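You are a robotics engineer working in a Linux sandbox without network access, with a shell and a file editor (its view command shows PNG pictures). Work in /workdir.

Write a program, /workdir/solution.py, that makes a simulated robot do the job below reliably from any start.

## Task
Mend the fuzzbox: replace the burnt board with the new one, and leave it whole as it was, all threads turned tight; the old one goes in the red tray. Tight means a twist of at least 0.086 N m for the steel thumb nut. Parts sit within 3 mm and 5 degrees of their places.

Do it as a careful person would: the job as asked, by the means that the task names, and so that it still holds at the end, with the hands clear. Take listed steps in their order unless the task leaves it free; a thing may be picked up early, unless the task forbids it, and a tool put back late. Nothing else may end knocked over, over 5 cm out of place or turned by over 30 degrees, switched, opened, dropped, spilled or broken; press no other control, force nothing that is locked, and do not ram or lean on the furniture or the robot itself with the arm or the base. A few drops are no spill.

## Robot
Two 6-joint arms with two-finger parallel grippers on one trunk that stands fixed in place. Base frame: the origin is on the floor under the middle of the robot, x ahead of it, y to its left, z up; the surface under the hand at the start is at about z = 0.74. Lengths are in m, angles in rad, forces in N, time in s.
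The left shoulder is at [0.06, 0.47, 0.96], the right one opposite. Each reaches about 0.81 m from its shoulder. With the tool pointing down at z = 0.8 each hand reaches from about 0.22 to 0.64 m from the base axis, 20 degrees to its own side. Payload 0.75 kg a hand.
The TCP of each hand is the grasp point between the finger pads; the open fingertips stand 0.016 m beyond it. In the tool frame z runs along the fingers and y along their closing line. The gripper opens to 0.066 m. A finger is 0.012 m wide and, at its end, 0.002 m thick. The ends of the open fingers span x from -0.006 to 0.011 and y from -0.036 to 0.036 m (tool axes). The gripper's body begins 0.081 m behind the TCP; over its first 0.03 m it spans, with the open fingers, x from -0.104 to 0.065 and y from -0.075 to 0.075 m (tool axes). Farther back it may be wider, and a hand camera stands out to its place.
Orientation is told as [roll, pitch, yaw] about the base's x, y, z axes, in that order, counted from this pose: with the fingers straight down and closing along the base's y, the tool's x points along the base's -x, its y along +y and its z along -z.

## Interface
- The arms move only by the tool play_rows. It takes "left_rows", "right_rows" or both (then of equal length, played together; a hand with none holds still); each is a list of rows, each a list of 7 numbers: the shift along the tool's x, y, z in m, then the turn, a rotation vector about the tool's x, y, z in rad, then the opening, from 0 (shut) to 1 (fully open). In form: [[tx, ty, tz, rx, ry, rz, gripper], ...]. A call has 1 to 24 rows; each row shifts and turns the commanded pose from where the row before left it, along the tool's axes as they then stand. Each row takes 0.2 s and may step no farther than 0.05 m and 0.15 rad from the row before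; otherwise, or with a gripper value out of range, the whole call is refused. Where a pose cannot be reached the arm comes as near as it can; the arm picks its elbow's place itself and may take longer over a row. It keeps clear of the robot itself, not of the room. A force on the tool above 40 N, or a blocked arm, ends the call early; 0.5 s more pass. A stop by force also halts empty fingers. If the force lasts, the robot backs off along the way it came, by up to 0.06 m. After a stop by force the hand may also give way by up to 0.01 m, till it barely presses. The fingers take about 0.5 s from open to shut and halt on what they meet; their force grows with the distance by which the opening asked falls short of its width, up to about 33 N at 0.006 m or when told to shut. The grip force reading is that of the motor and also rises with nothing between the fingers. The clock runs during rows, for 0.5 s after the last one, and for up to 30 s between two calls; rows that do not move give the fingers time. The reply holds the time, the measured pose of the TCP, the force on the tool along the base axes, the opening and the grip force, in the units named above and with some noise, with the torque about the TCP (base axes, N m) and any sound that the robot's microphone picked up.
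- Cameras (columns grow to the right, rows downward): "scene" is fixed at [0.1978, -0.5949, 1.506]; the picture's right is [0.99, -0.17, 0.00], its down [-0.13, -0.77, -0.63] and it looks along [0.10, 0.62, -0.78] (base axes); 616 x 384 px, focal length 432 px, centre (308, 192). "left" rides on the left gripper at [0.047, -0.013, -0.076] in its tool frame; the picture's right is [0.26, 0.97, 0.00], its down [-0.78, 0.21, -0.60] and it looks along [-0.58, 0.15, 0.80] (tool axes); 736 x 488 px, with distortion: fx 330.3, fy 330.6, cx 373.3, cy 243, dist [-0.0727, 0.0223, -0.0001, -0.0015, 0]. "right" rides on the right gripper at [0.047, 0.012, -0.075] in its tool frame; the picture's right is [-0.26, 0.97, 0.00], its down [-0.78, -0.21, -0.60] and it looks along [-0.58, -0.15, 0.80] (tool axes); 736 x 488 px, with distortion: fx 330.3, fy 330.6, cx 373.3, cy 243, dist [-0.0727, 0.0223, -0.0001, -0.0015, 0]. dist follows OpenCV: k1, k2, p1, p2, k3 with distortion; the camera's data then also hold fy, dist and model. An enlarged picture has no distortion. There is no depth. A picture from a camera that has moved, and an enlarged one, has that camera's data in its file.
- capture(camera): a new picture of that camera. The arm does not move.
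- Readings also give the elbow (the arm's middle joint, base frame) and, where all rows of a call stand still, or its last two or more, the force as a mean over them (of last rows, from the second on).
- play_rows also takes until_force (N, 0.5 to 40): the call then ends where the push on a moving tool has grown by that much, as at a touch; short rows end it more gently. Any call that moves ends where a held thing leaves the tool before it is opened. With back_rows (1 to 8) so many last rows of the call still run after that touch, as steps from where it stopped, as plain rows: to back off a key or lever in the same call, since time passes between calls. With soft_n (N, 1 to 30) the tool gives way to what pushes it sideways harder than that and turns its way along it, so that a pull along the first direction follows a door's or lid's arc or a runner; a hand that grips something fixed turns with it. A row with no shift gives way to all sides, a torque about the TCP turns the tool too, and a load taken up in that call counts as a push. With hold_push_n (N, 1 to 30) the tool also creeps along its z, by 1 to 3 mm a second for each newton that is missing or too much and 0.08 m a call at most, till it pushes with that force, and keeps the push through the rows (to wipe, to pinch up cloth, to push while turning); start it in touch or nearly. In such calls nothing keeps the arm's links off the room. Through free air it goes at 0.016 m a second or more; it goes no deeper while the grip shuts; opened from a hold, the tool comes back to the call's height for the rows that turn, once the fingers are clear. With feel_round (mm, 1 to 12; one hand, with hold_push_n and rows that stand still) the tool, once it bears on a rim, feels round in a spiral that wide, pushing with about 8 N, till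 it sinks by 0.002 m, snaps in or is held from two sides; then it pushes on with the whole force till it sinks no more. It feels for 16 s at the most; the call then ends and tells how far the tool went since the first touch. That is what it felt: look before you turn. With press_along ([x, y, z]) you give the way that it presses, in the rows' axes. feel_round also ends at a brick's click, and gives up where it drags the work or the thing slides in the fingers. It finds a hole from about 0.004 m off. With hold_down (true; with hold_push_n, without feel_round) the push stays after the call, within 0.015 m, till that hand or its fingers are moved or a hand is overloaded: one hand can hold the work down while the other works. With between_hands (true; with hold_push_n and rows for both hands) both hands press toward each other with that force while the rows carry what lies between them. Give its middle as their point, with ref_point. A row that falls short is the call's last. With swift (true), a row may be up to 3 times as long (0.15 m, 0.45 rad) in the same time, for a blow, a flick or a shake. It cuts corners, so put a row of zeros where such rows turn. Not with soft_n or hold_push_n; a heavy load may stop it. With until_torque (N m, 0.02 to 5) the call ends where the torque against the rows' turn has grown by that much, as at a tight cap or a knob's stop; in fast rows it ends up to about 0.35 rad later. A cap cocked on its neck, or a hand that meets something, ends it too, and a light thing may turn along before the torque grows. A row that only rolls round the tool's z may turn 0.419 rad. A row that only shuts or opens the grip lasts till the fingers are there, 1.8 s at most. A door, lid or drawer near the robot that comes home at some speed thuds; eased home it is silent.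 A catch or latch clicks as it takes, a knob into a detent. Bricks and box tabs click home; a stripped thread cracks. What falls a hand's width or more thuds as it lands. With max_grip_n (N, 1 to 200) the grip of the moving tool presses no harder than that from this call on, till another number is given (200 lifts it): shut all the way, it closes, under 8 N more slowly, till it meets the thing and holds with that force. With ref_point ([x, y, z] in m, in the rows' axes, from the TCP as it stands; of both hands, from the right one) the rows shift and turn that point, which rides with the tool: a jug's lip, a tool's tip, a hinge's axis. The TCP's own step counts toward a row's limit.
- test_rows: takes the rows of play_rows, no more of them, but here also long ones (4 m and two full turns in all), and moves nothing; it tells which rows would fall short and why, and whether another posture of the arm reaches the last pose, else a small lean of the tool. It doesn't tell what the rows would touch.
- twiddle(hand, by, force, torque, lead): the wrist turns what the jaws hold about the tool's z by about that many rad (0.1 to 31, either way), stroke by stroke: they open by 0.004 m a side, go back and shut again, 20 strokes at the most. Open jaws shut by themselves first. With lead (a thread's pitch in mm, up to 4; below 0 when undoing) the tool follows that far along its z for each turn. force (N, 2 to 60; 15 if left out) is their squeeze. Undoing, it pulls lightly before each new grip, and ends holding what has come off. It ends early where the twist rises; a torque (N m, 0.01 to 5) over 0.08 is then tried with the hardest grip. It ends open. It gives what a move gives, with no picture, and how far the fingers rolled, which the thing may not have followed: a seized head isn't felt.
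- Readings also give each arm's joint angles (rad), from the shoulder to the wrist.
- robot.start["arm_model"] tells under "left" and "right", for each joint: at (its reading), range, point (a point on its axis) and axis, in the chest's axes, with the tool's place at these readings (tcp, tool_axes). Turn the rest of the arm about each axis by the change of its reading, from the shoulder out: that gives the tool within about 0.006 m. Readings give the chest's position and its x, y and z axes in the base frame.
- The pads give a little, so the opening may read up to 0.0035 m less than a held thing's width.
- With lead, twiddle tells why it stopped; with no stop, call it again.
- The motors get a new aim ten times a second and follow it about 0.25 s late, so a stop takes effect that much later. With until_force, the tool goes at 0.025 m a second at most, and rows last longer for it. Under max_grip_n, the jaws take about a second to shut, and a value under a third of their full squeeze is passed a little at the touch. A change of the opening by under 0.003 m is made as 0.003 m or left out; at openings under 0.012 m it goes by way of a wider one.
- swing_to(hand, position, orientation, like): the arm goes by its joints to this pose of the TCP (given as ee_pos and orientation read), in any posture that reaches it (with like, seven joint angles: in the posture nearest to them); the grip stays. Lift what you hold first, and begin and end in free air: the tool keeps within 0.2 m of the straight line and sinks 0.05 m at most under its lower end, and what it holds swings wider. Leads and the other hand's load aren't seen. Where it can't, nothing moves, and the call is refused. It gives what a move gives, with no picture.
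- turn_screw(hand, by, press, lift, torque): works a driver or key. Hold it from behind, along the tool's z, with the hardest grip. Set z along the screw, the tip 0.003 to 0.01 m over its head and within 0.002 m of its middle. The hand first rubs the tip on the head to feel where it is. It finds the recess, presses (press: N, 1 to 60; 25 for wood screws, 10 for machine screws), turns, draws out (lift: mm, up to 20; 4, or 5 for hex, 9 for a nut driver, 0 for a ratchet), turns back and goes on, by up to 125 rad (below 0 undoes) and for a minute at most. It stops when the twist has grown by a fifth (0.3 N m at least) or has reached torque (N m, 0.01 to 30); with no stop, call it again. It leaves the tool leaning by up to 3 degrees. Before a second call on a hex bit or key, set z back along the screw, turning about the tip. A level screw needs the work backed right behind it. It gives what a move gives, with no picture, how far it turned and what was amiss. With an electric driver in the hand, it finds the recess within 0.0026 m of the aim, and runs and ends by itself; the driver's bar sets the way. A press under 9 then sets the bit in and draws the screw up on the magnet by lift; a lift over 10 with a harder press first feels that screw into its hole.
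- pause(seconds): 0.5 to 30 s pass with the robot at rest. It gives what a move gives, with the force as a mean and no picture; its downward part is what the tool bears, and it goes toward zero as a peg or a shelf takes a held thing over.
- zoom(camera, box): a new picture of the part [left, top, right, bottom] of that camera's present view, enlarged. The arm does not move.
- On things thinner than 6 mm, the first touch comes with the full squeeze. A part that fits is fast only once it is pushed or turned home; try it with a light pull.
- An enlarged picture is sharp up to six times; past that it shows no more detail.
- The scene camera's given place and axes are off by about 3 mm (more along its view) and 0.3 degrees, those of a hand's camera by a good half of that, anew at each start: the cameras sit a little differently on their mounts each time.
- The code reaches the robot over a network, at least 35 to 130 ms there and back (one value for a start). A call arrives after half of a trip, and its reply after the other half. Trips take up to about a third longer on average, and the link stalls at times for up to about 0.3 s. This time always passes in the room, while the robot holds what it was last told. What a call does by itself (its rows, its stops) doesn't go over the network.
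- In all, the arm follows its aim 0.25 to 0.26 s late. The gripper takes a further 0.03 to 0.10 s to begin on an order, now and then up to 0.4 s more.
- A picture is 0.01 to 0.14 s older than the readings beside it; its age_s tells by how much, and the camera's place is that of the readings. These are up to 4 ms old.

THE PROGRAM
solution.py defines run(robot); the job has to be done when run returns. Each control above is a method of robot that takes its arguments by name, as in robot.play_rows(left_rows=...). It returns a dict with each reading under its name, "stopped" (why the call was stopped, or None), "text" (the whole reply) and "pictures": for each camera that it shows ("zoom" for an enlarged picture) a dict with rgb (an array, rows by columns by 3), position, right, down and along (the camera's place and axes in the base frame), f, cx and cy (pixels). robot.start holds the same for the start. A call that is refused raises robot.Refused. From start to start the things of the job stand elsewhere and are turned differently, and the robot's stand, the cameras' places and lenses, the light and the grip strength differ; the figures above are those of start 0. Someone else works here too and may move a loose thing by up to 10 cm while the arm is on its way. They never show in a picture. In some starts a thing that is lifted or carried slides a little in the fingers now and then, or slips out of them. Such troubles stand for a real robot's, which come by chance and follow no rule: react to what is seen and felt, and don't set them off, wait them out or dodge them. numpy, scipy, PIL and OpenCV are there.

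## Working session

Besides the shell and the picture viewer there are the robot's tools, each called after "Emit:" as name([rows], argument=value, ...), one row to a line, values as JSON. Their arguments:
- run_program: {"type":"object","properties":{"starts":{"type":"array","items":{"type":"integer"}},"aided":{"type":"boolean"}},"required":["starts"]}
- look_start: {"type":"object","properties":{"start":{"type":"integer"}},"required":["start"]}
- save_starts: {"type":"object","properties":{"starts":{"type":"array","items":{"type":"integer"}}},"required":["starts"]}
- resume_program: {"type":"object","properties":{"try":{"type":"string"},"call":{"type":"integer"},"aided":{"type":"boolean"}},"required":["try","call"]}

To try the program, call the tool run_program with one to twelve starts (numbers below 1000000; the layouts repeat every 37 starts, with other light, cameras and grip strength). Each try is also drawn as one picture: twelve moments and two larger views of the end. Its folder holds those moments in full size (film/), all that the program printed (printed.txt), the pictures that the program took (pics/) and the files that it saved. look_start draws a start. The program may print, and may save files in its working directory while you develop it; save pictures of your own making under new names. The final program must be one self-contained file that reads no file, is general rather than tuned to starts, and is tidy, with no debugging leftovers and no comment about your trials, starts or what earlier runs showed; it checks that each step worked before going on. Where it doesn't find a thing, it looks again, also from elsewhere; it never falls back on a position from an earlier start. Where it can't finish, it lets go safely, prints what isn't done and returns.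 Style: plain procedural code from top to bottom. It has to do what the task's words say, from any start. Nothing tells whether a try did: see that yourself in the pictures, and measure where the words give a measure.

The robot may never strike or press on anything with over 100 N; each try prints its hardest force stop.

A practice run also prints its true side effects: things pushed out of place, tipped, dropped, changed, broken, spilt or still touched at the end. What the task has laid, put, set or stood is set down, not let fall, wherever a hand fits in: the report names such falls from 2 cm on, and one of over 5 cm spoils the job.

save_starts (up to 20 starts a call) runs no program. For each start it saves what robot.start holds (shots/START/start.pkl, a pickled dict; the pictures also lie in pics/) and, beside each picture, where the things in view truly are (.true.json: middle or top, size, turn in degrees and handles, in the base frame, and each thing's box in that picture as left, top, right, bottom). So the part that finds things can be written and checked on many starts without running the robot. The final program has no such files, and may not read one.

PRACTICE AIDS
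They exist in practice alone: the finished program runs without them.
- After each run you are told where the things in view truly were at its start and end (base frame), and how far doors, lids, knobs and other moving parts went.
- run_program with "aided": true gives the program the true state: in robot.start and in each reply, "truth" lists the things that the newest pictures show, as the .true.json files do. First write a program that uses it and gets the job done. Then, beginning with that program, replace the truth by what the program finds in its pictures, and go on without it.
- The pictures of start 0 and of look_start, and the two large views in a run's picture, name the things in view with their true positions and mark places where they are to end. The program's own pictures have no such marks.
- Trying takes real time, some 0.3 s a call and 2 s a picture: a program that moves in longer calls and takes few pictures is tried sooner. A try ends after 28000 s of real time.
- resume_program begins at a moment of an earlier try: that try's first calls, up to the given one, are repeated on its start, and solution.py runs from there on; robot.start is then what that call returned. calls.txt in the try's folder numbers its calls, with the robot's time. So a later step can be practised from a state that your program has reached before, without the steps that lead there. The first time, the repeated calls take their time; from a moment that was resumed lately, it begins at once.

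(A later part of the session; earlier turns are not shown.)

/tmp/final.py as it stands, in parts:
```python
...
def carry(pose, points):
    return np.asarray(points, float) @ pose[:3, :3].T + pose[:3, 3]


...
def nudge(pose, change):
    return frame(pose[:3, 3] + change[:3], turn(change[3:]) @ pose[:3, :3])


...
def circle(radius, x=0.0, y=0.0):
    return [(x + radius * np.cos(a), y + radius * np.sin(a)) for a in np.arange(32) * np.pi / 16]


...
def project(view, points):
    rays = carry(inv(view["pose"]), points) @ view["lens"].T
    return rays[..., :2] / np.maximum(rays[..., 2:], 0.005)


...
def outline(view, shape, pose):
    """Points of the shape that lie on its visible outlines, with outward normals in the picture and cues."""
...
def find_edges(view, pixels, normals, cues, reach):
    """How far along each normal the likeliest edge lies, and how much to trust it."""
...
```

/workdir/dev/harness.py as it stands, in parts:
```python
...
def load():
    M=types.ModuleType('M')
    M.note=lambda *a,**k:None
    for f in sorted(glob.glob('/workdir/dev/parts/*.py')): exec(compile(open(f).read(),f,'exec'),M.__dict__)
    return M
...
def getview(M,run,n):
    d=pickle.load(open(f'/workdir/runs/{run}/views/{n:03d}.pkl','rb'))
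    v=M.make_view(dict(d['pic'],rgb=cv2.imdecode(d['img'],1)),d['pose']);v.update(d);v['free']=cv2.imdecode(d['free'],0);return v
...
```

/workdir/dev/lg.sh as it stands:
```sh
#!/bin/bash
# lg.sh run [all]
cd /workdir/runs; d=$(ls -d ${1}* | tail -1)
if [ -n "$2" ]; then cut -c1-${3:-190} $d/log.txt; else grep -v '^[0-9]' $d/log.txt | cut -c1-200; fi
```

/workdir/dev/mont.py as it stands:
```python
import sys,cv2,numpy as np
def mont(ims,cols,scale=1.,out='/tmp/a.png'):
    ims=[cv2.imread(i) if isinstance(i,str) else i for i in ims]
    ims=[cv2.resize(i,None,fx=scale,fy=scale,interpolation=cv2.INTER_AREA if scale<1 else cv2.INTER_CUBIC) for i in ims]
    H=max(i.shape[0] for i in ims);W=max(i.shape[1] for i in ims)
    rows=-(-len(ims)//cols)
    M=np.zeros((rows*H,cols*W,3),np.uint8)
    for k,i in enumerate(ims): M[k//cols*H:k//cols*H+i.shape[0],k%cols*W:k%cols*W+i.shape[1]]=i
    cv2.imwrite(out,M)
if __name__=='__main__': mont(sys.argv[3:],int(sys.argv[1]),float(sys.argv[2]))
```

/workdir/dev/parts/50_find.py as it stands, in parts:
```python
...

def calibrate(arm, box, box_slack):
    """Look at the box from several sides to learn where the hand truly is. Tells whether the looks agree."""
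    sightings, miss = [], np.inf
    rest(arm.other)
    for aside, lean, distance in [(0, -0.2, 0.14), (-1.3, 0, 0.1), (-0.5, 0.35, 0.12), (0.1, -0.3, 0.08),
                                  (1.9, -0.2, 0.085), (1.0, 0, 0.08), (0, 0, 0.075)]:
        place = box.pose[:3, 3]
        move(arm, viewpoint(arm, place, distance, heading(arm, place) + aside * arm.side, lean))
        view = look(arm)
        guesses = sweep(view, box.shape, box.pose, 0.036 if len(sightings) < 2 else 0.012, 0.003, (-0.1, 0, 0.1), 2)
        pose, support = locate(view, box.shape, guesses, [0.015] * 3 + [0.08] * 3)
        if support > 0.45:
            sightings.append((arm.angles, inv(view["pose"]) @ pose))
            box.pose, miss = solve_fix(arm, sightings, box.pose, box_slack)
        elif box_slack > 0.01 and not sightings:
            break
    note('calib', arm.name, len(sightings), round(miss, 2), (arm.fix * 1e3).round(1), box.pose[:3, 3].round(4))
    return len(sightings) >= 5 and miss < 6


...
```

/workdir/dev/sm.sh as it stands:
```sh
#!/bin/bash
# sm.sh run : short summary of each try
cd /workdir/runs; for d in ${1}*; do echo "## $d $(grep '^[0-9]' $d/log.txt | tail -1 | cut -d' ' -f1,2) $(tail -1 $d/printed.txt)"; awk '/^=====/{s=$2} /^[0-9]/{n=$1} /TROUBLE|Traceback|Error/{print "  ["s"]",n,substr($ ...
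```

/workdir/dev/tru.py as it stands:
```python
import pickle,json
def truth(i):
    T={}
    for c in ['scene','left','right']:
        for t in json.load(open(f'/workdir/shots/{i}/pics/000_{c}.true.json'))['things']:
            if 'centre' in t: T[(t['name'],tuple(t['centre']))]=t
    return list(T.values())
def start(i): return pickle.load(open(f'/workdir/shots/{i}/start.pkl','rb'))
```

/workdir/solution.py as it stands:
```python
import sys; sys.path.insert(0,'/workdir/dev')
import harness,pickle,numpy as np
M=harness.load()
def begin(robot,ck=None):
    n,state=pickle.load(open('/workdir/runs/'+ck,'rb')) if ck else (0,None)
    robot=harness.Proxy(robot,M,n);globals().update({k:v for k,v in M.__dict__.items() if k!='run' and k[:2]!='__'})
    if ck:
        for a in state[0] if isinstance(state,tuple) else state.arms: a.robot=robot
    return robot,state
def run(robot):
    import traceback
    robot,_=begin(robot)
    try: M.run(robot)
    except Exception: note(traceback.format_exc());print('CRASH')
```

View /tmp/a.png

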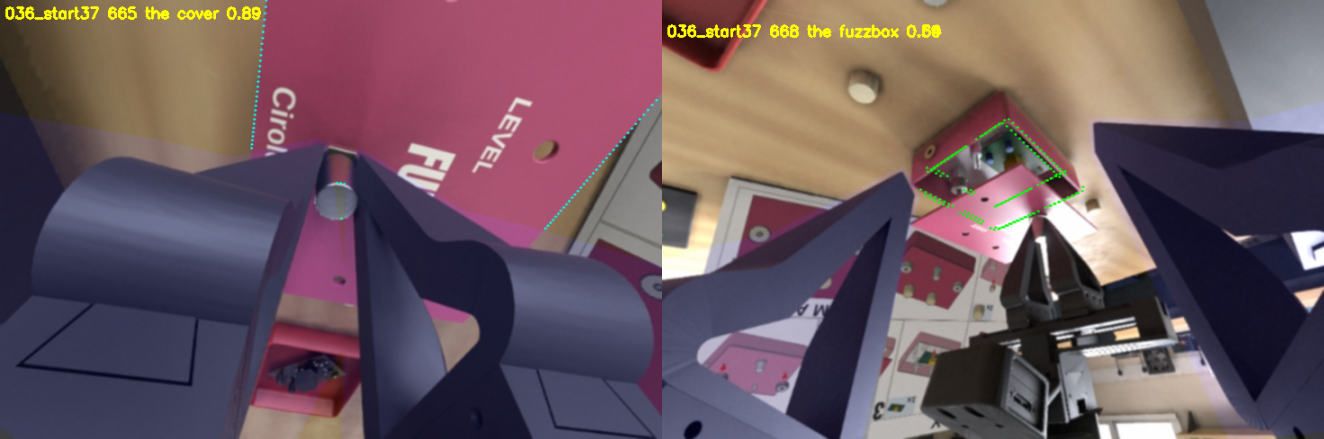

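```bash
cd /workdir/dev; grep -l "feel_round" ../runs/*/log.txt ../runs/*/printed.txt ../runs/*/solution.py parts_v1/* 2>/dev/null | head; grep -h -B1 -A1 "feel_round" ../runs/*/log.txt | cut -c1-330 | head -24; echo; ./sm.sh 036_start42; ./sm.sh 036_start45;  ./sm.sh 036_start46 7
```

```text
## 036_start42 1153 1715s Not done: put the burnt board in the red tray
  [2] 150 TROUBLE take_off_knob it found no way there; nothing moved
  [8] 574 TROUBLE put_in_tray the burnt board was not found
  [8] 599 TROUBLE put_in_tray the burnt board was not found
  [8] 624 TROUBLE put_in_tray the burnt board was not found
  [8] 649 TROUBLE put_in_tray the burnt board was not found
  [12] 777 TROUBLE tighten the fingers missed the left nut
  [14] 933 1372s screw r until_torque=0.08 [394.  -93.8 806.7] F [1 1 0] Tz 0.04 w 0.0/25 stopped in row 5 (right hand): the held thing left the tool; the commanded pose is now the measured one STOP
  [14] 933 TROUBLE tighten the right hand was stopped: stopped in row 5 (right hand): the held thing left the tool; the commanded pose is now the measured one
  [14] TROUBLE tighten the right hand was stopped: stopped in row 5 (right hand): the held thing left the tool; the commanded pose is now the measured one
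  [14] 1023 1546s screw r until_torque=0.08 [375.2 -85.5 798.5] F [1 2 1] Tz 0.09 w 0.0/22 stopped in row 18 (right hand): the held thing left the tool; the commanded pose is now the measured one STOP
  [14] 1023 TROUBLE tighten the right hand was stopped: stopped in row 18 (right hand): the held thing left the tool; the commanded pose is now the measured one
  [14] TROUBLE tighten the right hand was stopped: stopped in row 18 (right hand): the held thing left the tool; the commanded pose is now the measured one
## 036_start45 1123 1800s Not done: put the burnt board in the red tray
  [6] 414 TROUBLE take_off_cover the fingers missed the cover
  [6] 439 TROUBLE take_off_cover the fingers missed the cover
  [6] 464 TROUBLE take_off_cover the fingers missed the cover
  [8] 564 TROUBLE put_in_tray the burnt board was not found
  [8] 589 TROUBLE put_in_tray the burnt board was not found
  [8] 614 TROUBLE put_in_tray the burnt board was not found
  [8] 639 TROUBLE put_in_tray the burnt board was not found
  [10] 690 TROUBLE put_on the fingers missed the cover
  [10] 700 TROUBLE put_on the cover is no longer where it was
  [10] 723 TROUBLE put_on the fingers missed the cover
  [17] 1098 TROUBLE put_back_box the fingers missed the cover
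## 036_start46 869 1262s Not done: put the fuzzbox back in its place
  [8] 553 TROUBLE put_in_tray the burnt board was not found
  [8] 578 TROUBLE put_in_tray the burnt board was not found
  [8] 603 TROUBLE put_in_tray the burnt board was not found
  [8] 628 TROUBLE put_in_tray the burnt board was not found
  [10] 662 TROUBLE put_on the cover is no longer where it was
  [10] 803 TROUBLE put_on the cover does not go onto its seat
  [10] 814 TROUBLE recover there is no room on the table for the cover
```

```bash
cd /workdir/dev; grep -h " grasp " ../runs/036_start45/log.txt | cut -c1-90; for s in 59 37 39 41 43 46 49 40 42 44 48; do echo -n "$s: "; grep -h " grasp " ../runs/036_start$s/log.txt | sed 's/.* w //' | tr '\n' ' '; echo; done; ./lg.sh 036_start42 all 125 | sed -n '/^768 /,/^779 /p;/^922 /,/^936 /p;/^1014 /,/^1025 /p' | grep -v "look . pause"
```

```text
106 167s grasp l [449.6  58.2 798. ] F [ 4 -4  6] Tz -0.08 w 18.5/30
148 241s grasp l [444.9  11.  800.5] F [-1  1  4] Tz 0.08 w 18.5/30
414 638s grasp l [375.2  33.5 799.4] F [0 1 3] Tz 0.01 w 17.8/30
439 674s grasp l [375.5  32.6 799.8] F [ 4 -4  4] Tz -0.02 w 17.8/30
464 709s grasp l [374.   33.9 799.5] F [-1  2  3] Tz 0.07 w 17.8/30
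489 745s grasp l [374.1  32.6 801.6] F [-4  7  4] Tz -0.1 w 12.0/30
520 797s grasp r [386.   37.5 775.8] F [ -8 -12   5] Tz -0.05 w 14.9/30
652 1026s grasp l [491.6 326.3 768.4] F [2 0 4] Tz 0.04 w 14.9/30
690 1081s grasp l [302.4 223.1 759.9] F [-2  1  7] Tz 0.11 w 17.8/30
723 1130s grasp l [349.9 198.2 759.8] F [ 2 -2  6] Tz 0.09 w 17.8/30
739 1153s grasp l [350.8 197.5 761.6] F [2 0 7] Tz -0.13 w 12.0/31
766 1194s grasp l [387.8 431.1 755.9] F [-1  0  4] Tz 0.04 w 19.4/30
898 1431s grasp r [ 352.4 -158.8  757.9] F [-3 -2  4] Tz -0.03 w 19.4/30
1047 1686s grasp l [345.1 361.5 756.1] F [2 2 9] Tz -0.02 w 18.5/30
1071 1722s grasp l [491.1 172.3 757.5] F [1 1 6] Tz -0.02 w 18.5/30
1098 1762s grasp l [368.6  25.8 799.9] F [ 1 -1  3] Tz 0.06 w 17.8/30
1114 1785s grasp l [368.6  26.9 801.2] F [2 0 5] Tz 0.09 w 12.0/30
59: 12.0/32 18.4/32 18.4/32 12.0/32 14.8/32 14.8/32 12.0/32 
37: 12.0/33 18.4/33 17.5/32 12.0/33 14.8/33 14.8/33 12.0/33 
39: 12.0/33 17.8/33 17.8/33 12.0/33 14.8/33 14.8/33 12.0/33 
41: 12.0/29 18.4/29 18.4/29 12.0/29 14.8/29 14.8/28 12.0/29 
43: 12.0/33 18.0/33 18.1/33 12.0/33 14.8/33 14.8/34 12.0/33 
46: 12.1/33 18.5/34 17.8/33 12.1/33 14.7/33 14.7/33 12.1/33 
49: 12.0/33 18.4/32 18.4/33 12.0/33 14.7/33 14.7/33 12.0/33 19.5/33 19.4/33 18.2/33 18.4/33 12.0/33 
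40: 12.0/34 18.5/33 18.2/33 12.0/33 14.9/33 14.9/33 12.0/33 19.4/33 20.6/33 18.5/33 18.2/33 12.0/34 
42: 12.0/32 18.1/32 18.3/32 12.0/32 14.8/33 14.8/32 12.0/32 19.5/33 19.5/32 17.3/32 17.2/32 12.1/32 
44: 12.0/32 18.4/32 17.6/32 12.0/31 14.9/32 14.9/32 12.0/32 20.8/32 20.5/32 18.3/32 17.3/32 12.0/32 
48: 12.0/33 18.4/34 18.6/34 12.0/33 14.8/33 14.8/33 12.0/33 19.6/33 19.6/32 18.4/32 18.4/32 12.0/33 
768 1112s wind_back l [397.8  12.3 808.4] F [-9 12 -4] Tz -0.03 w 20.8/32
769 1113s wind_back l [398.7  10.4 808.7] F [ 3 -5 -1] Tz 0.01 w 41.9/0
770 1116s wind_back l [397.9  11.4 808.9] F [ 1  0 -3] Tz -0.05 w 41.9/0
  see 772 glimpse fuzzbox sup 0.68 at [400.4 -35.  782.5] d [ 0.   0.6  0.1  0.  -0.1 -0.2]
  see 772 glimpse fuzzbox sup 0.69 at [400.4 -35.  782.5] d [ 0.   0.6  0.1  0.  -0.1 -0.2]
773 1118s wind_back l [398.7  10.8 809.2] F [ 6 -7 -1] Tz 0.03 w 41.9/0
774 1119s wind_back l [396.9  13.5 807.1] F [ 11 -15  -3] Tz 0.04 w 41.9/0
775 1120s wind_back l [397.8  12.1 811.2] F [-6  8 -1] Tz 0.1 w 41.9/0
776 1121s wind_back l [398.3   9.7 811.8] F [-5  6  2] Tz -0.02 w 41.9/0
   wind [  0.5  -2.7   3.4 -11.6  -3.8   0. ] 3.9
   truth fuzzbox case [0.403, -0.034, 0.769] -98.0 0
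   truth new board [0.383, -0.032, 0.759] -98.0 0
777 1122s wind_back l [397.9   9.9 812. ] F [-4  4  1] Tz -0.07 w 0.0/25
TROUBLE tighten the fingers missed the left nut
778 1123s let_go l [397.9   9.9 812.1] F [ 0 -2 -1] Tz 0.0 w 0.0/25
779 1124s let_go l [397.9  10.2 812. ] F [ 1 -1 -2] Tz 0.0 w 14.0/0
922 1359s reach_for r [385.5 -87.4 805. ] F [0 1 2] Tz -0.07 w 34.5/0
923 1360s wind_back r [384.6 -88.9 801.6] F [1 3 1] Tz -0.05 w 41.5/0
924 1362s wind_back r [384.6 -89.5 801.5] F [0 1 1] Tz -0.09 w 41.5/0
  see 926 glimpse fuzzbox sup 0.77 at [398.6 -18.2 783.1] d [-0.1  0.6  0.2 -0.1 -0.2 -0.1]
  see 926 glimpse fuzzbox sup 0.78 at [398.5 -18.2 783.1] d [-0.2  0.6  0.2 -0.1 -0.2 -0.1]
927 1365s wind_back r [383.8 -88.8 801.3] F [ 2  1 -1] Tz 0.06 w 41.5/0
928 1366s wind_back r [382.8 -88.2 801.8] F [-1  0 -4] Tz 0.05 w 41.5/0
929 1367s wind_back r [384.3 -86.2 808.3] F [-1  0 -4] Tz -0.07 w 41.5/0
930 1368s wind_back r [387.3 -86.3 807.8] F [4 6 0] Tz 0.05 w 41.5/0
   wind [ 2.6  1.2  3.1  8.5 -9.7 -0.2] 4.6
931 1369s wind_back r [387.5 -85.9 807.7] F [1 2 0] Tz -0.02 w 19.6/32
932 1370s wind_back r [387.9 -85.6 807.5] F [5 6 6] Tz -0.04 w 19.4/31
   truth fuzzbox case [0.4, -0.028, 0.769] -99.0 0
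   truth new board [0.381, -0.024, 0.759] -99.0 0
933 1372s screw r until_torque=0.08 [394.  -93.8 806.7] F [1 1 0] Tz 0.04 w 0.0/25 stopped in row 5 (right hand): the held th
TROUBLE tighten the right hand was stopped: stopped in row 5 (right hand): the held thing left the tool; the commanded pose i
934 1373s let_go r [394.  -93.9 806.7] F [2 2 0] Tz 0.01 w 0.0/25
935 1374s let_go r [395.3 -94.8 807.2] F [-2 -3  0] Tz -0.01 w 13.9/0
936 1375s withdraw r [394.3 -94.9 839.6] F [-1  0 -4] Tz -0.04 w 14.0/0
1014 1518s wind_back r [376.4 -86.5 798.5] F [ 0  1 -4] Tz 0.0 w 42.3/0
1015 1522s wind_back r [378.2 -84.6 800.1] F [ 4  5 -3] Tz -0.03 w 42.3/0
  see 1017 glimpse fuzzbox sup 0.83 at [394.3 -17.9 782.8] d [-0.4  0.4 -0.  -0.1 -0.2 -0.2]
1018 1524s wind_back r [377.7 -86.3 799.9] F [ 6  5 -3] Tz 0.08 w 42.3/0
   wind [ 0.5 -0.5 -0.4 -0.2  1.6 -7.4] 0.4
1019 1525s wind_back r [377.4 -86.6 799.9] F [ 5  6 -1] Tz 0.06 w 19.2/32
1020 1526s wind_back r [377.5 -86.7 800. ] F [5 5 5] Tz -0.06 w 19.2/32
1021 1535s screw r until_torque=0.08 [377.1 -87.3 799.7] F [2 1 3] Tz 0.15 w 19.2/32
1022 1541s screw r until_torque=0.08 [376.7 -86.9 799.4] F [4 4 5] Tz 0.24 w 19.2/32
   truth fuzzbox case [0.392, -0.044, 0.769] -95.0 0
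   truth new board [0.373, -0.043, 0.759] -95.0 0
1023 1546s screw r until_torque=0.08 [375.2 -85.5 798.5] F [1 2 1] Tz 0.09 w 0.0/22 stopped in row 18 (right hand): the held 
TROUBLE tighten the right hand was stopped: stopped in row 18 (right hand): the held thing left the tool; the commanded pose 
1024 1547s let_go r [374.9 -85.5 798.8] F [-4 -5 -1] Tz -0.08 w 0.0/22
1025 1548s let_go r [374.4 -85.2 798.8] F [-3 -4  0] Tz -0.01 w 14.0/0
```

```bash
cd /workdir/dev; head -c 900 fing.py; cat > tips.py <<'E'
from harness import *
M=load()
out={}
for d in sorted(glob.glob('/workdir/runs/03[56]_*')):
    run=os.path.basename(d);V={'left':[],'right':[]}
    for f in sorted(glob.glob(d+'/views/0[0-4]*.pkl')):
        v=getview(M,run,int(f[-7:-4]))
        if v['who'][0]=='calibrate': V[v['hand']].append(v)
    for h in V:
        l=[x for x in open(d+'/log.txt') if x.startswith('calib '+h)]
        fixes=[np.array(x[x.index('[')+1:x.index(']')].split(),float) for x in l[:2]]
        out[run,h]=dict(rgbs=np.array([v['rgb'] for v in V[h]]).astype(np.float16),lens=V[h][0]['lens'],widths=[v['width'] for v in V[h]],fixes=fixes)
pickle.dump(out,open('/tmp/tips.pkl','wb'))
ims=[]
for k in list(out)[:12:2]+list(out)[1:12:2]:
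    m=np.log(out[k]['rgbs'].astype(np.float32)+12).mean(0);m=np.exp(m)-12
    ims.append(cv2.resize(np.clip(m[110:250,220:520,::-1]*1.3,0,255).astype(np.uint8),None,fx=1.5,fy=1.5))
from mont import mont
mont(ims,3,1)
E
python3 tips.py
```

```text
import pickle,glob
from kin import *;from vis0 import *
np.set_printoptions(precision=2,suppress=True,linewidth=200)
def unproj(c,uv):
    K=np.array([[c['f'],0,c['cx']],[0,c.get('fy',c['f']),c['cy']],[0,0,1]])
    n=cv2.undistortPoints(np.array(uv,float).reshape(-1,1,2),K,np.array(c.get('dist',np.zeros(5)),float)).reshape(-1,2)
    return np.c_[n,np.ones(len(n))]@camR(c).T
if __name__=='__main__':
  from scipy.optimize import least_squares
  from scipy.ndimage import map_coordinates,gaussian_filter
  for f in sorted(glob.glob('../runs/007*/log.pkl')):
    s,log=pickle.load(open(f,'rb'))
    for h in('left','right'):
        V=[]
        for tag,hh,r,c in log:
            if tag!='finger' or hh!=h or r[h+'_gripper_width']<.01: continue
            p,R=pose(r,h);c=dict(c);c['position']=R.T@(c['position']-p)
            for k in('right','down','along'):c[k]=R.T@c[k]
            c['g']=gaus
```

View /tmp/a.png

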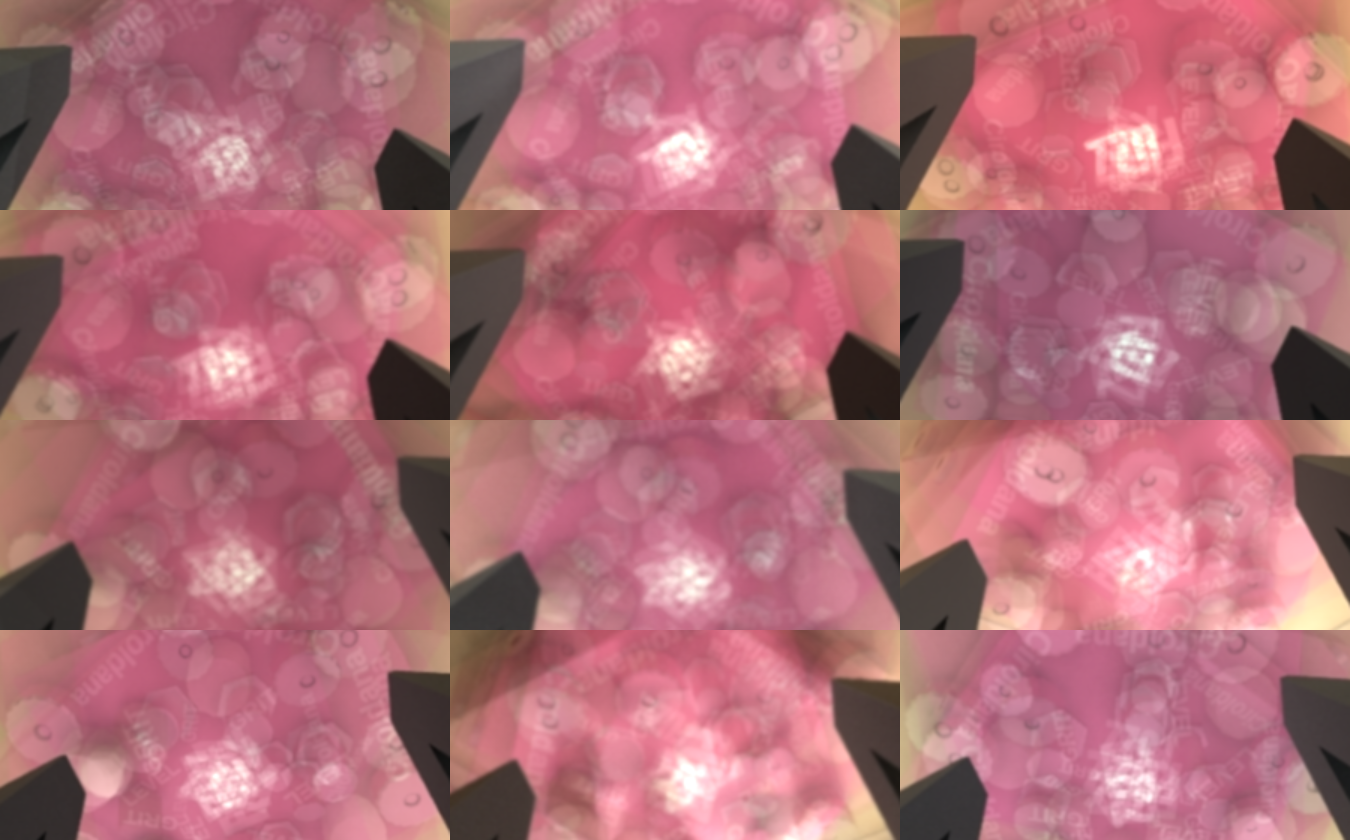

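```bash
cd /workdir/dev; cat > tips2.py <<'E'
from harness import *
from tru import start
from scipy.optimize import least_squares
M=load();D=pickle.load(open('/tmp/tips.pkl','rb'))
views={}
for (run,h),d in D.items():
    f=[f for f in sorted(glob.glob(f'/workdir/runs/{run}/views/0[0-4]*.pkl')) if pickle.load(open(f,'rb'))['hand']==h][0]
    v=pickle.load(open(f,'rb'));mount=np.linalg.inv(v['tool'])@v['pose']   # first look: fix = 0
    rgb=d['rgbs'].astype(np.float32).mean(0)
    views[run,h]=dict(rgb=rgb,lens=d['lens'],pose=mount,free=np.ones(rgb.shape[:2],np.uint8),w=np.mean(d['widths']))
def shape(p,w):
    x0,x1,t,b0,b1,T,y0,y1=p*1e-3
    tip=np.array([(x,y,0.016) for x in(x0,x1) for y in(y0,t)]+[(x,y,-0.004) for x in(b0,b1) for y in(y1,T)])
    root=np.array([(x,y,z) for x in(-0.008,0.016) for y in(-0.003,0.016) for z in(-0.004,-0.02)])
    root=np.array([(x,y,z) for x in(b0-.001,b1+.001) for y in(-0.001,T+.001) for z in(-0.003,-0.02)])
    return [((s+w/2*M.Y)*[1,side,1],c) for side in(1,-1) for s,c in((root,None),(tip,'sooty'))]
p=np.array([-0.5,5.5,1.5,-3.5,9.5,9,0,0.])
poses={k:np.eye(4) for k in views}
for it in range(10):
    A=[];b=[]
    for k,v in views.items():
        poses[k],v['s']=M.fit(v,shape(p,v['w']),np.eye(4),[0.002]*3+[0.003]*3,(12,8,5,3,3))
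        sh=shape(p,v['w']);pts,nrm,cues=M.outline(v,sh,poses[k]);pix=M.project(v,M.carry(poses[k],pts));s,tr=M.find_edges(v,pix,nrm,cues,4 if it<5 else 3);E=pix+nrm*s[:,None]
        def dist(q):
            r=[]
            H=[cv2.convexHull(M.project(v,M.carry(poses[k],so)).astype(np.float32)) for so,c in shape(q,v['w']) if c]
            return np.array([max(cv2.pointPolygonTest(h,tuple(map(float,e)),True) for h in H) for e in E])
        d0=dist(p);J=np.stack([(dist(p+0.02*e)-d0)/0.02 for e in np.eye(8)],1);w=np.sqrt(tr/(1+d0**2))
        A.append(J*w[:,None]);b.append(-d0*w)
    A=np.vstack(A)[:,:6];b=np.concatenate(b);p[:6]+=1.5*np.linalg.solve(A.T@A+30*np.eye(6),A.T@b)
    m=np.mean([M.carry(P,[0,0,.016])-[0,0,.016] for P in poses.values()],0)*1e3
    p[[0,1,3,4]]+=m[0]
    print(p.round(2),m.round(2),np.sqrt(np.mean(b**2)).round(2),np.mean([v['s'] for v in views.values()]).round(2))
R=[]
for k,v in views.items():
    tip=np.array([.002,0,.016]);seen=M.carry(np.linalg.inv(v['pose'])@poses[k],tip)
    e=[(M.carry(M.nudge(v['pose'],f[9:]*1e-3),seen)-tip)*1e3 for f in D[k]['fixes']];R.append(e[-1])
    print(k[0][2:],k[1][0],'%.2f'%v['s'],((M.carry(poses[k],tip)-tip)*1e3).round(1),'after calib',*[x.round(1) for x in e])
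print(np.mean(R,0),np.std(R,0))
ims=[]
for k in list(views)[:4]:
    v=views[k];im=cv2.resize(np.clip(v['rgb'][:,:,::-1]*1.3,0,255).astype(np.uint8),None,fx=2,fy=2)
    for u in M.project(v,M.carry(poses[k],M.outline(v,shape(p,v['w']),poses[k])[0])): cv2.circle(im,tuple(np.round((u*2+.5)*16).astype(int)),16,(0,255,0),-1,cv2.LINE_AA,4)
    ims.append(im[230:560,380:1100])
from mont import mont
mont(ims,2,.9)
E
python3 tips2.py
```

```text
[-0.05  5.7   1.52 -3.73 10.01  9.11  0.    0.  ] [ 0.26 -0.28  0.95] 0.33 0.47
[ 0.25  5.89  1.59 -3.68 10.3   9.15  0.    0.  ] [ 0.21 -0.33  0.9 ] 0.29 0.5
[ 0.3   5.92  1.69 -3.67 10.36  9.18  0.    0.  ] [ 0.04 -0.31  0.9 ] 0.29 0.5
[ 0.31  5.92  1.76 -3.68 10.39  9.21  0.    0.  ] [ 0.01 -0.3   0.94] 0.28 0.5
[ 0.3   5.94  1.79 -3.68 10.37  9.22  0.    0.  ] [-0.   -0.31  0.93] 0.28 0.5
[ 0.31  5.93  1.83 -3.7  10.39  9.24  0.    0.  ] [-0.   -0.31  0.94] 0.26 0.5
[ 0.31  5.93  1.86 -3.71 10.39  9.26  0.    0.  ] [-0.01 -0.31  0.94] 0.26 0.5
[ 0.3   5.93  1.87 -3.71 10.38  9.27  0.    0.  ] [-0.01 -0.31  0.93] 0.26 0.5
[ 0.31  5.94  1.88 -3.72 10.39  9.29  0.    0.  ] [-0.01 -0.31  0.94] 0.26 0.5
[ 0.3   5.96  1.88 -3.73 10.38  9.31  0.    0.  ] [-0.   -0.31  0.94] 0.26 0.5
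5_start38 l 0.37 [ 0.  -0.1  1.2] after calib [0.2 0.1 0.6] [0.3 0.1 0.7]
5_start38 r 0.53 [-0.6  1.8  0.6] after calib [-1.4  0.1  0.7] [-1.5  0.3  0.8]
5_start47 l 0.50 [-0.6  0.5 -0.5] after calib [-1.9 -0.2 -0.4]
5_start47 r 0.55 [1.7 0.6 0.4] after calib [ 2.8  0.3 -0.3]
5_start49 l 0.52 [-1.1 -0.1  2.8] after calib [-1.9 -0.   1.5] [-1.9 -0.4  1.2]
5_start49 r 0.50 [-0.3  0.9  0.7] after calib [-1.7 -0.3  0.5] [-1.6 -0.6  1. ]
5_start55 l 0.56 [ 1.8 -1.5  0.3] after calib [ 2.3 -0.1  0.1] [ 2.3 -0.1  0.5]
5_start55 r 0.53 [-1.6 -0.5  1.2] after calib [-2.1 -0.2  0.6] [-2.2 -0.2  0.7]
5_start59 l 0.49 [-1.   0.4  1.5] after calib [-1.5  0.  -0.2] [-1.6 -0.2 -0. ]
5_start59 r 0.54 [ 0.6 -1.1  2.3] after calib [1.6 0.2 2.2] [1.8 0.  1.9]
5_start69 l 0.50 [ 0.1 -1.7  0.5] after calib [-1.7 -0.1 -0.3] [-1.9  0.   0.5]
5_start69 r 0.53 [ 1.  -0.9  3.4] after calib [ 2.3 -0.1  1.5] [2.1 0.1 1.7]
6_start37 l 0.53 [-1.  -0.1  1.2] after calib [-1.6  0.1  0.7] [-1.5  0.3  1.5]
6_start37 r 0.51 [-1.8  0.2  2.4] after calib [-2.1  0.   1.1] [-2.1 -0.   1.5]
6_start39 l 0.49 [ 0.2 -1.  -1.9] after calib [-2.  -0.4 -0.3] [-2.  -0.4 -0.6]
6_start39 r 0.53 [ 2.1 -1.2  3. ] after calib [0.9 0.7 4.1] [0.8 1.  3.6]
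6_start40 l 0.55 [ 1.5 -1.1  2.1] after calib [ 1.8 -0.5  1.3] [ 1.9 -0.4  1.1]
6_start40 r 0.55 [ 0.8 -0.4  0.6] after calib [2.2 0.3 0.8] [2.1 0.3 1. ]
6_start41 l 0.51 [-0.   0.2 -0. ] after calib [-1.6  0.   0.4] [-1.5 -0.1  0.4]
6_start41 r 0.48 [-0.9 -0.3 -1.1] after calib [-1.3  0.1  0. ] [-1.2  0.2 -0.3]
6_start42 l 0.54 [ 2.1 -1.9 -2.2] after calib [-2.1 -0.2 -1. ] [-2.3 -0.2 -0.6]
6_start42 r 0.46 [-0.7 -1.8  0.2] after calib [-2.  -0.5  0. ] [-1.7 -0.7  0.2]
6_start43 l 0.55 [ 1.7 -2.4  0.6] after calib [ 1.8 -0.5  0.2] [ 1.8 -0.3  1. ]
6_start43 r 0.54 [1.2 0.2 0.6] after calib [2.4 0.2 0.8] [2.3 0.2 0.6]
6_start44 l 0.50 [-1.2  1.3 -0.8] after calib [-2.  -0.  -0.4] [-2.   0.2 -0.1]
6_start44 r 0.51 [-0.2 -0.2  0.3] after calib [-1.2 -0.2  0. ] [-1.5 -0.2  0.5]
6_start45 l 0.34 [-2.8  0.7  0.6] after calib [-2.9 -0.2 -2.6]
6_start45 r 0.53 [-1.5 -0.1  1.5] after calib [-1.8 -0.2  1.6]
6_start46 l 0.55 [2.1 1.9 0.2] after calib [ 2.4 -0.  -0.1] [ 2.4 -0.   0.7]
6_start46 r 0.49 [-1.9 -1.5  0.5] after calib [-1.9  0.   1.1] [-1.7  0.   0.8]
6_start48 l 0.32 [ 0.9 -1.6  1. ] after calib [-1.2 -0.2  3.7] [-1.3 -0.   3.8]
6_start48 r 0.42 [ 1.  -0.8  2.8] after calib [2.9 1.3 1.1] [2.9 1.4 0.8]
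6_start49 l 0.50 [-1.1 -0.1  2.8] after calib [-1.9 -0.1  1.2] [-1.9 -0.3  1.3]
6_start49 r 0.51 [-0.2  1.   0.8] after calib [-1.8 -0.2  0.6] [-1.5 -0.5  0.8]
6_start59 l 0.49 [-1.   0.5  1.6] after calib [-1.6  0.2 -0.3] [-1.7  0.1  0.9]
6_start59 r 0.56 [ 0.6 -1.1  2.3] after calib [1.8 0.3 2. ] [1.8 0.  2.2]
[-0.4475 -0.0135  0.7884] [1.8623 0.3904 1.1198]
```

View /tmp/a.png

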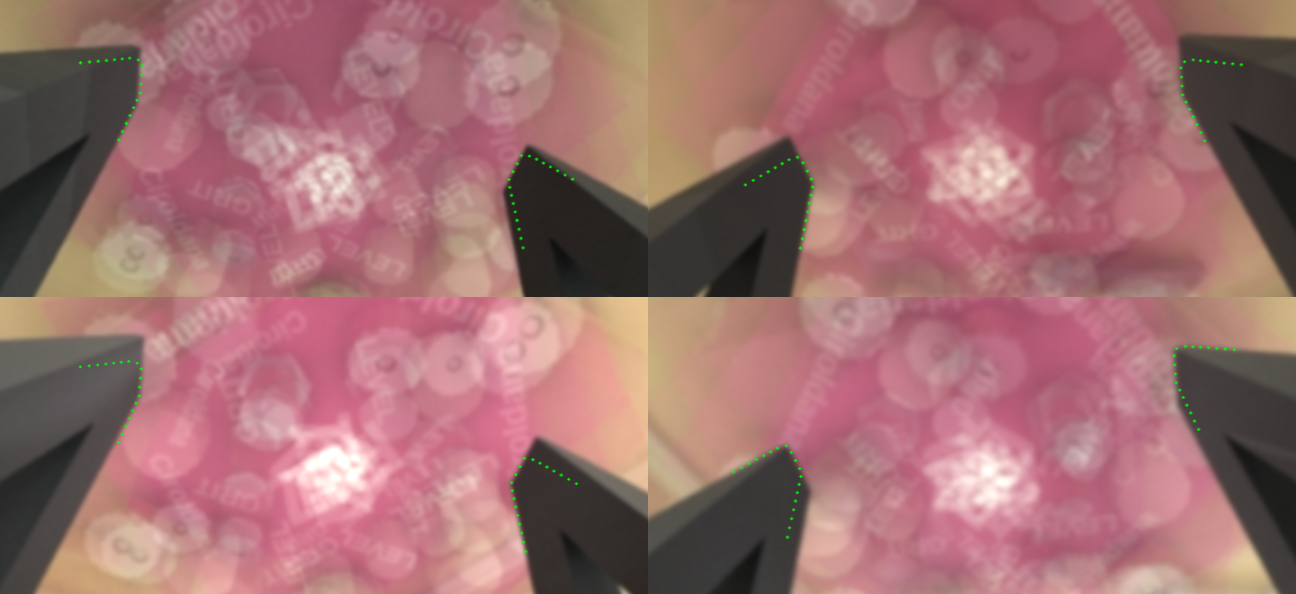

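```bash
cd /workdir/dev; sed -i 's/^p=np.array(\[-0.5.*/p=np.array([-1.8,7.8,1.9,-5.8,12.3,9.3,0,0.])/' tips2.py; python3 tips2.py | tail -38 | cut -c1-78
```

```text
[-1.04  8.77  1.82 -5.2  13.04  9.67  0.    0.  ] [-0.   -0.31  0.86] 0.25 0.8
5_start38 l 0.89 [-0.5 -0.4  0.6] after calib [-0.3 -0.2  0.1] [-0.3 -0.2  0.2
5_start38 r 0.87 [0.7 1.8 0.6] after calib [-0.   0.   0.7] [-0.2  0.3  0.8]
5_start47 l 0.89 [ 0.9  0.5 -0.4] after calib [-0.4 -0.1 -0.2]
5_start47 r 0.85 [-1.   0.6  0.2] after calib [ 0.   0.3 -0.4]
5_start49 l 0.89 [ 0.4 -0.   3. ] after calib [-0.4 -0.   1.7] [-0.4 -0.4  1.4
5_start49 r 0.87 [1.2 0.9 0.9] after calib [-0.2 -0.3  0.7] [-0.2 -0.6  1.2]
5_start55 l 0.87 [-1.  -1.6  0.3] after calib [-0.5 -0.2  0.1] [-0.5 -0.1  0.4
5_start55 r 0.87 [-0.1 -0.5  1.2] after calib [-0.6 -0.2  0.7] [-0.7 -0.2  0.8
5_start59 l 0.86 [0.4 0.5 1.8] after calib [-0.1  0.1  0. ] [-0.2 -0.1  0.2]
5_start59 r 0.89 [-2.1 -1.1  2.3] after calib [-1.1  0.2  2.1] [-1.   0.1  1.8
5_start69 l 0.89 [ 1.6 -1.7  0.8] after calib [-0.2 -0.1  0. ] [-0.3  0.1  0.8
5_start69 r 0.89 [-1.8 -0.9  3.5] after calib [-0.5 -0.1  1.6] [-0.7  0.1  1.8
6_start37 l 0.89 [ 0.4 -0.   1.3] after calib [-0.2  0.2  0.8] [-0.1  0.4  1.6
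6_start37 r 0.89 [-0.4  0.2  2.5] after calib [-0.6 -0.   1.2] [-0.7 -0.   1.6
6_start39 l 0.90 [ 1.7 -1.  -1.8] after calib [-0.5 -0.4 -0.2] [-0.5 -0.3 -0.5
6_start39 r 0.87 [ 1.1 -2.2 -2. ] after calib [-0.  -0.3 -0.9] [-0.2 -0.  -1.3
6_start40 l 0.89 [-1.3 -1.1  2.1] after calib [-1.  -0.5  1.3] [-0.9 -0.5  1.1
6_start40 r 0.89 [-2.  -0.3  0.5] after calib [-0.6  0.3  0.8] [-0.7  0.3  1. 
6_start41 l 0.89 [1.5 0.2 0.1] after calib [-0.1  0.1  0.5] [ 0.  -0.1  0.5]
6_start41 r 0.87 [ 0.5 -0.3 -1.1] after calib [0.1 0.1 0. ] [ 0.1  0.2 -0.2]
6_start42 l 0.57 [ 3.  -1.3 -1. ] after calib [-1.2  0.4  0.2] [-1.4  0.4  0.5
6_start42 r 0.89 [ 0.8 -1.9  0.3] after calib [-0.5 -0.5  0.1] [-0.3 -0.7  0.3
6_start43 l 0.87 [-1.1 -2.4  0.6] after calib [-1.  -0.5  0.2] [-0.9 -0.3  1. 
6_start43 r 0.87 [-1.6  0.3  0.6] after calib [-0.4  0.2  0.8] [-0.5  0.2  0.6
6_start44 l 0.87 [ 0.3  1.3 -0.8] after calib [-0.6  0.  -0.4] [-0.6  0.3 -0.1
6_start44 r 0.89 [ 1.2 -0.2  0.3] after calib [ 0.2 -0.2  0.1] [-0.1 -0.2  0.5
6_start45 l 0.86 [-0.6  0.9  5.6] after calib [-0.7  0.   2.4]
6_start45 r 0.89 [-0.1 -0.2  1.5] after calib [-0.4 -0.2  1.6]
6_start46 l 0.87 [-0.7  1.9  0.1] after calib [-0.4 -0.1 -0.1] [-0.4 -0.1  0.7
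6_start46 r 0.87 [-0.6 -1.5  0.6] after calib [-0.5  0.   1.2] [-0.4  0.   0.9
6_start48 l 0.88 [ 1.2 -1.5 -4.2] after calib [-0.9 -0.1 -1.6] [-1.   0.  -1.5
6_start48 r 0.61 [-1.8 -0.8  2.7] after calib [0.2 1.3 1. ] [0.1 1.5 0.7]
6_start49 l 0.89 [ 0.4 -0.   3. ] after calib [-0.4 -0.1  1.4] [-0.4 -0.3  1.5
6_start49 r 0.87 [1.2 0.9 0.9] after calib [-0.4 -0.3  0.7] [-0.1 -0.5  0.9]
6_start59 l 0.86 [0.4 0.5 1.8] after calib [-0.2  0.3 -0.1] [-0.3  0.2  1.1]
6_start59 r 0.89 [-2.1 -1.1  2.3] after calib [-1.   0.3  1.9] [-0.9  0.   2.2
[-0.4461 -0.0172  0.7117] [0.3518 0.3659 0.8606]
```

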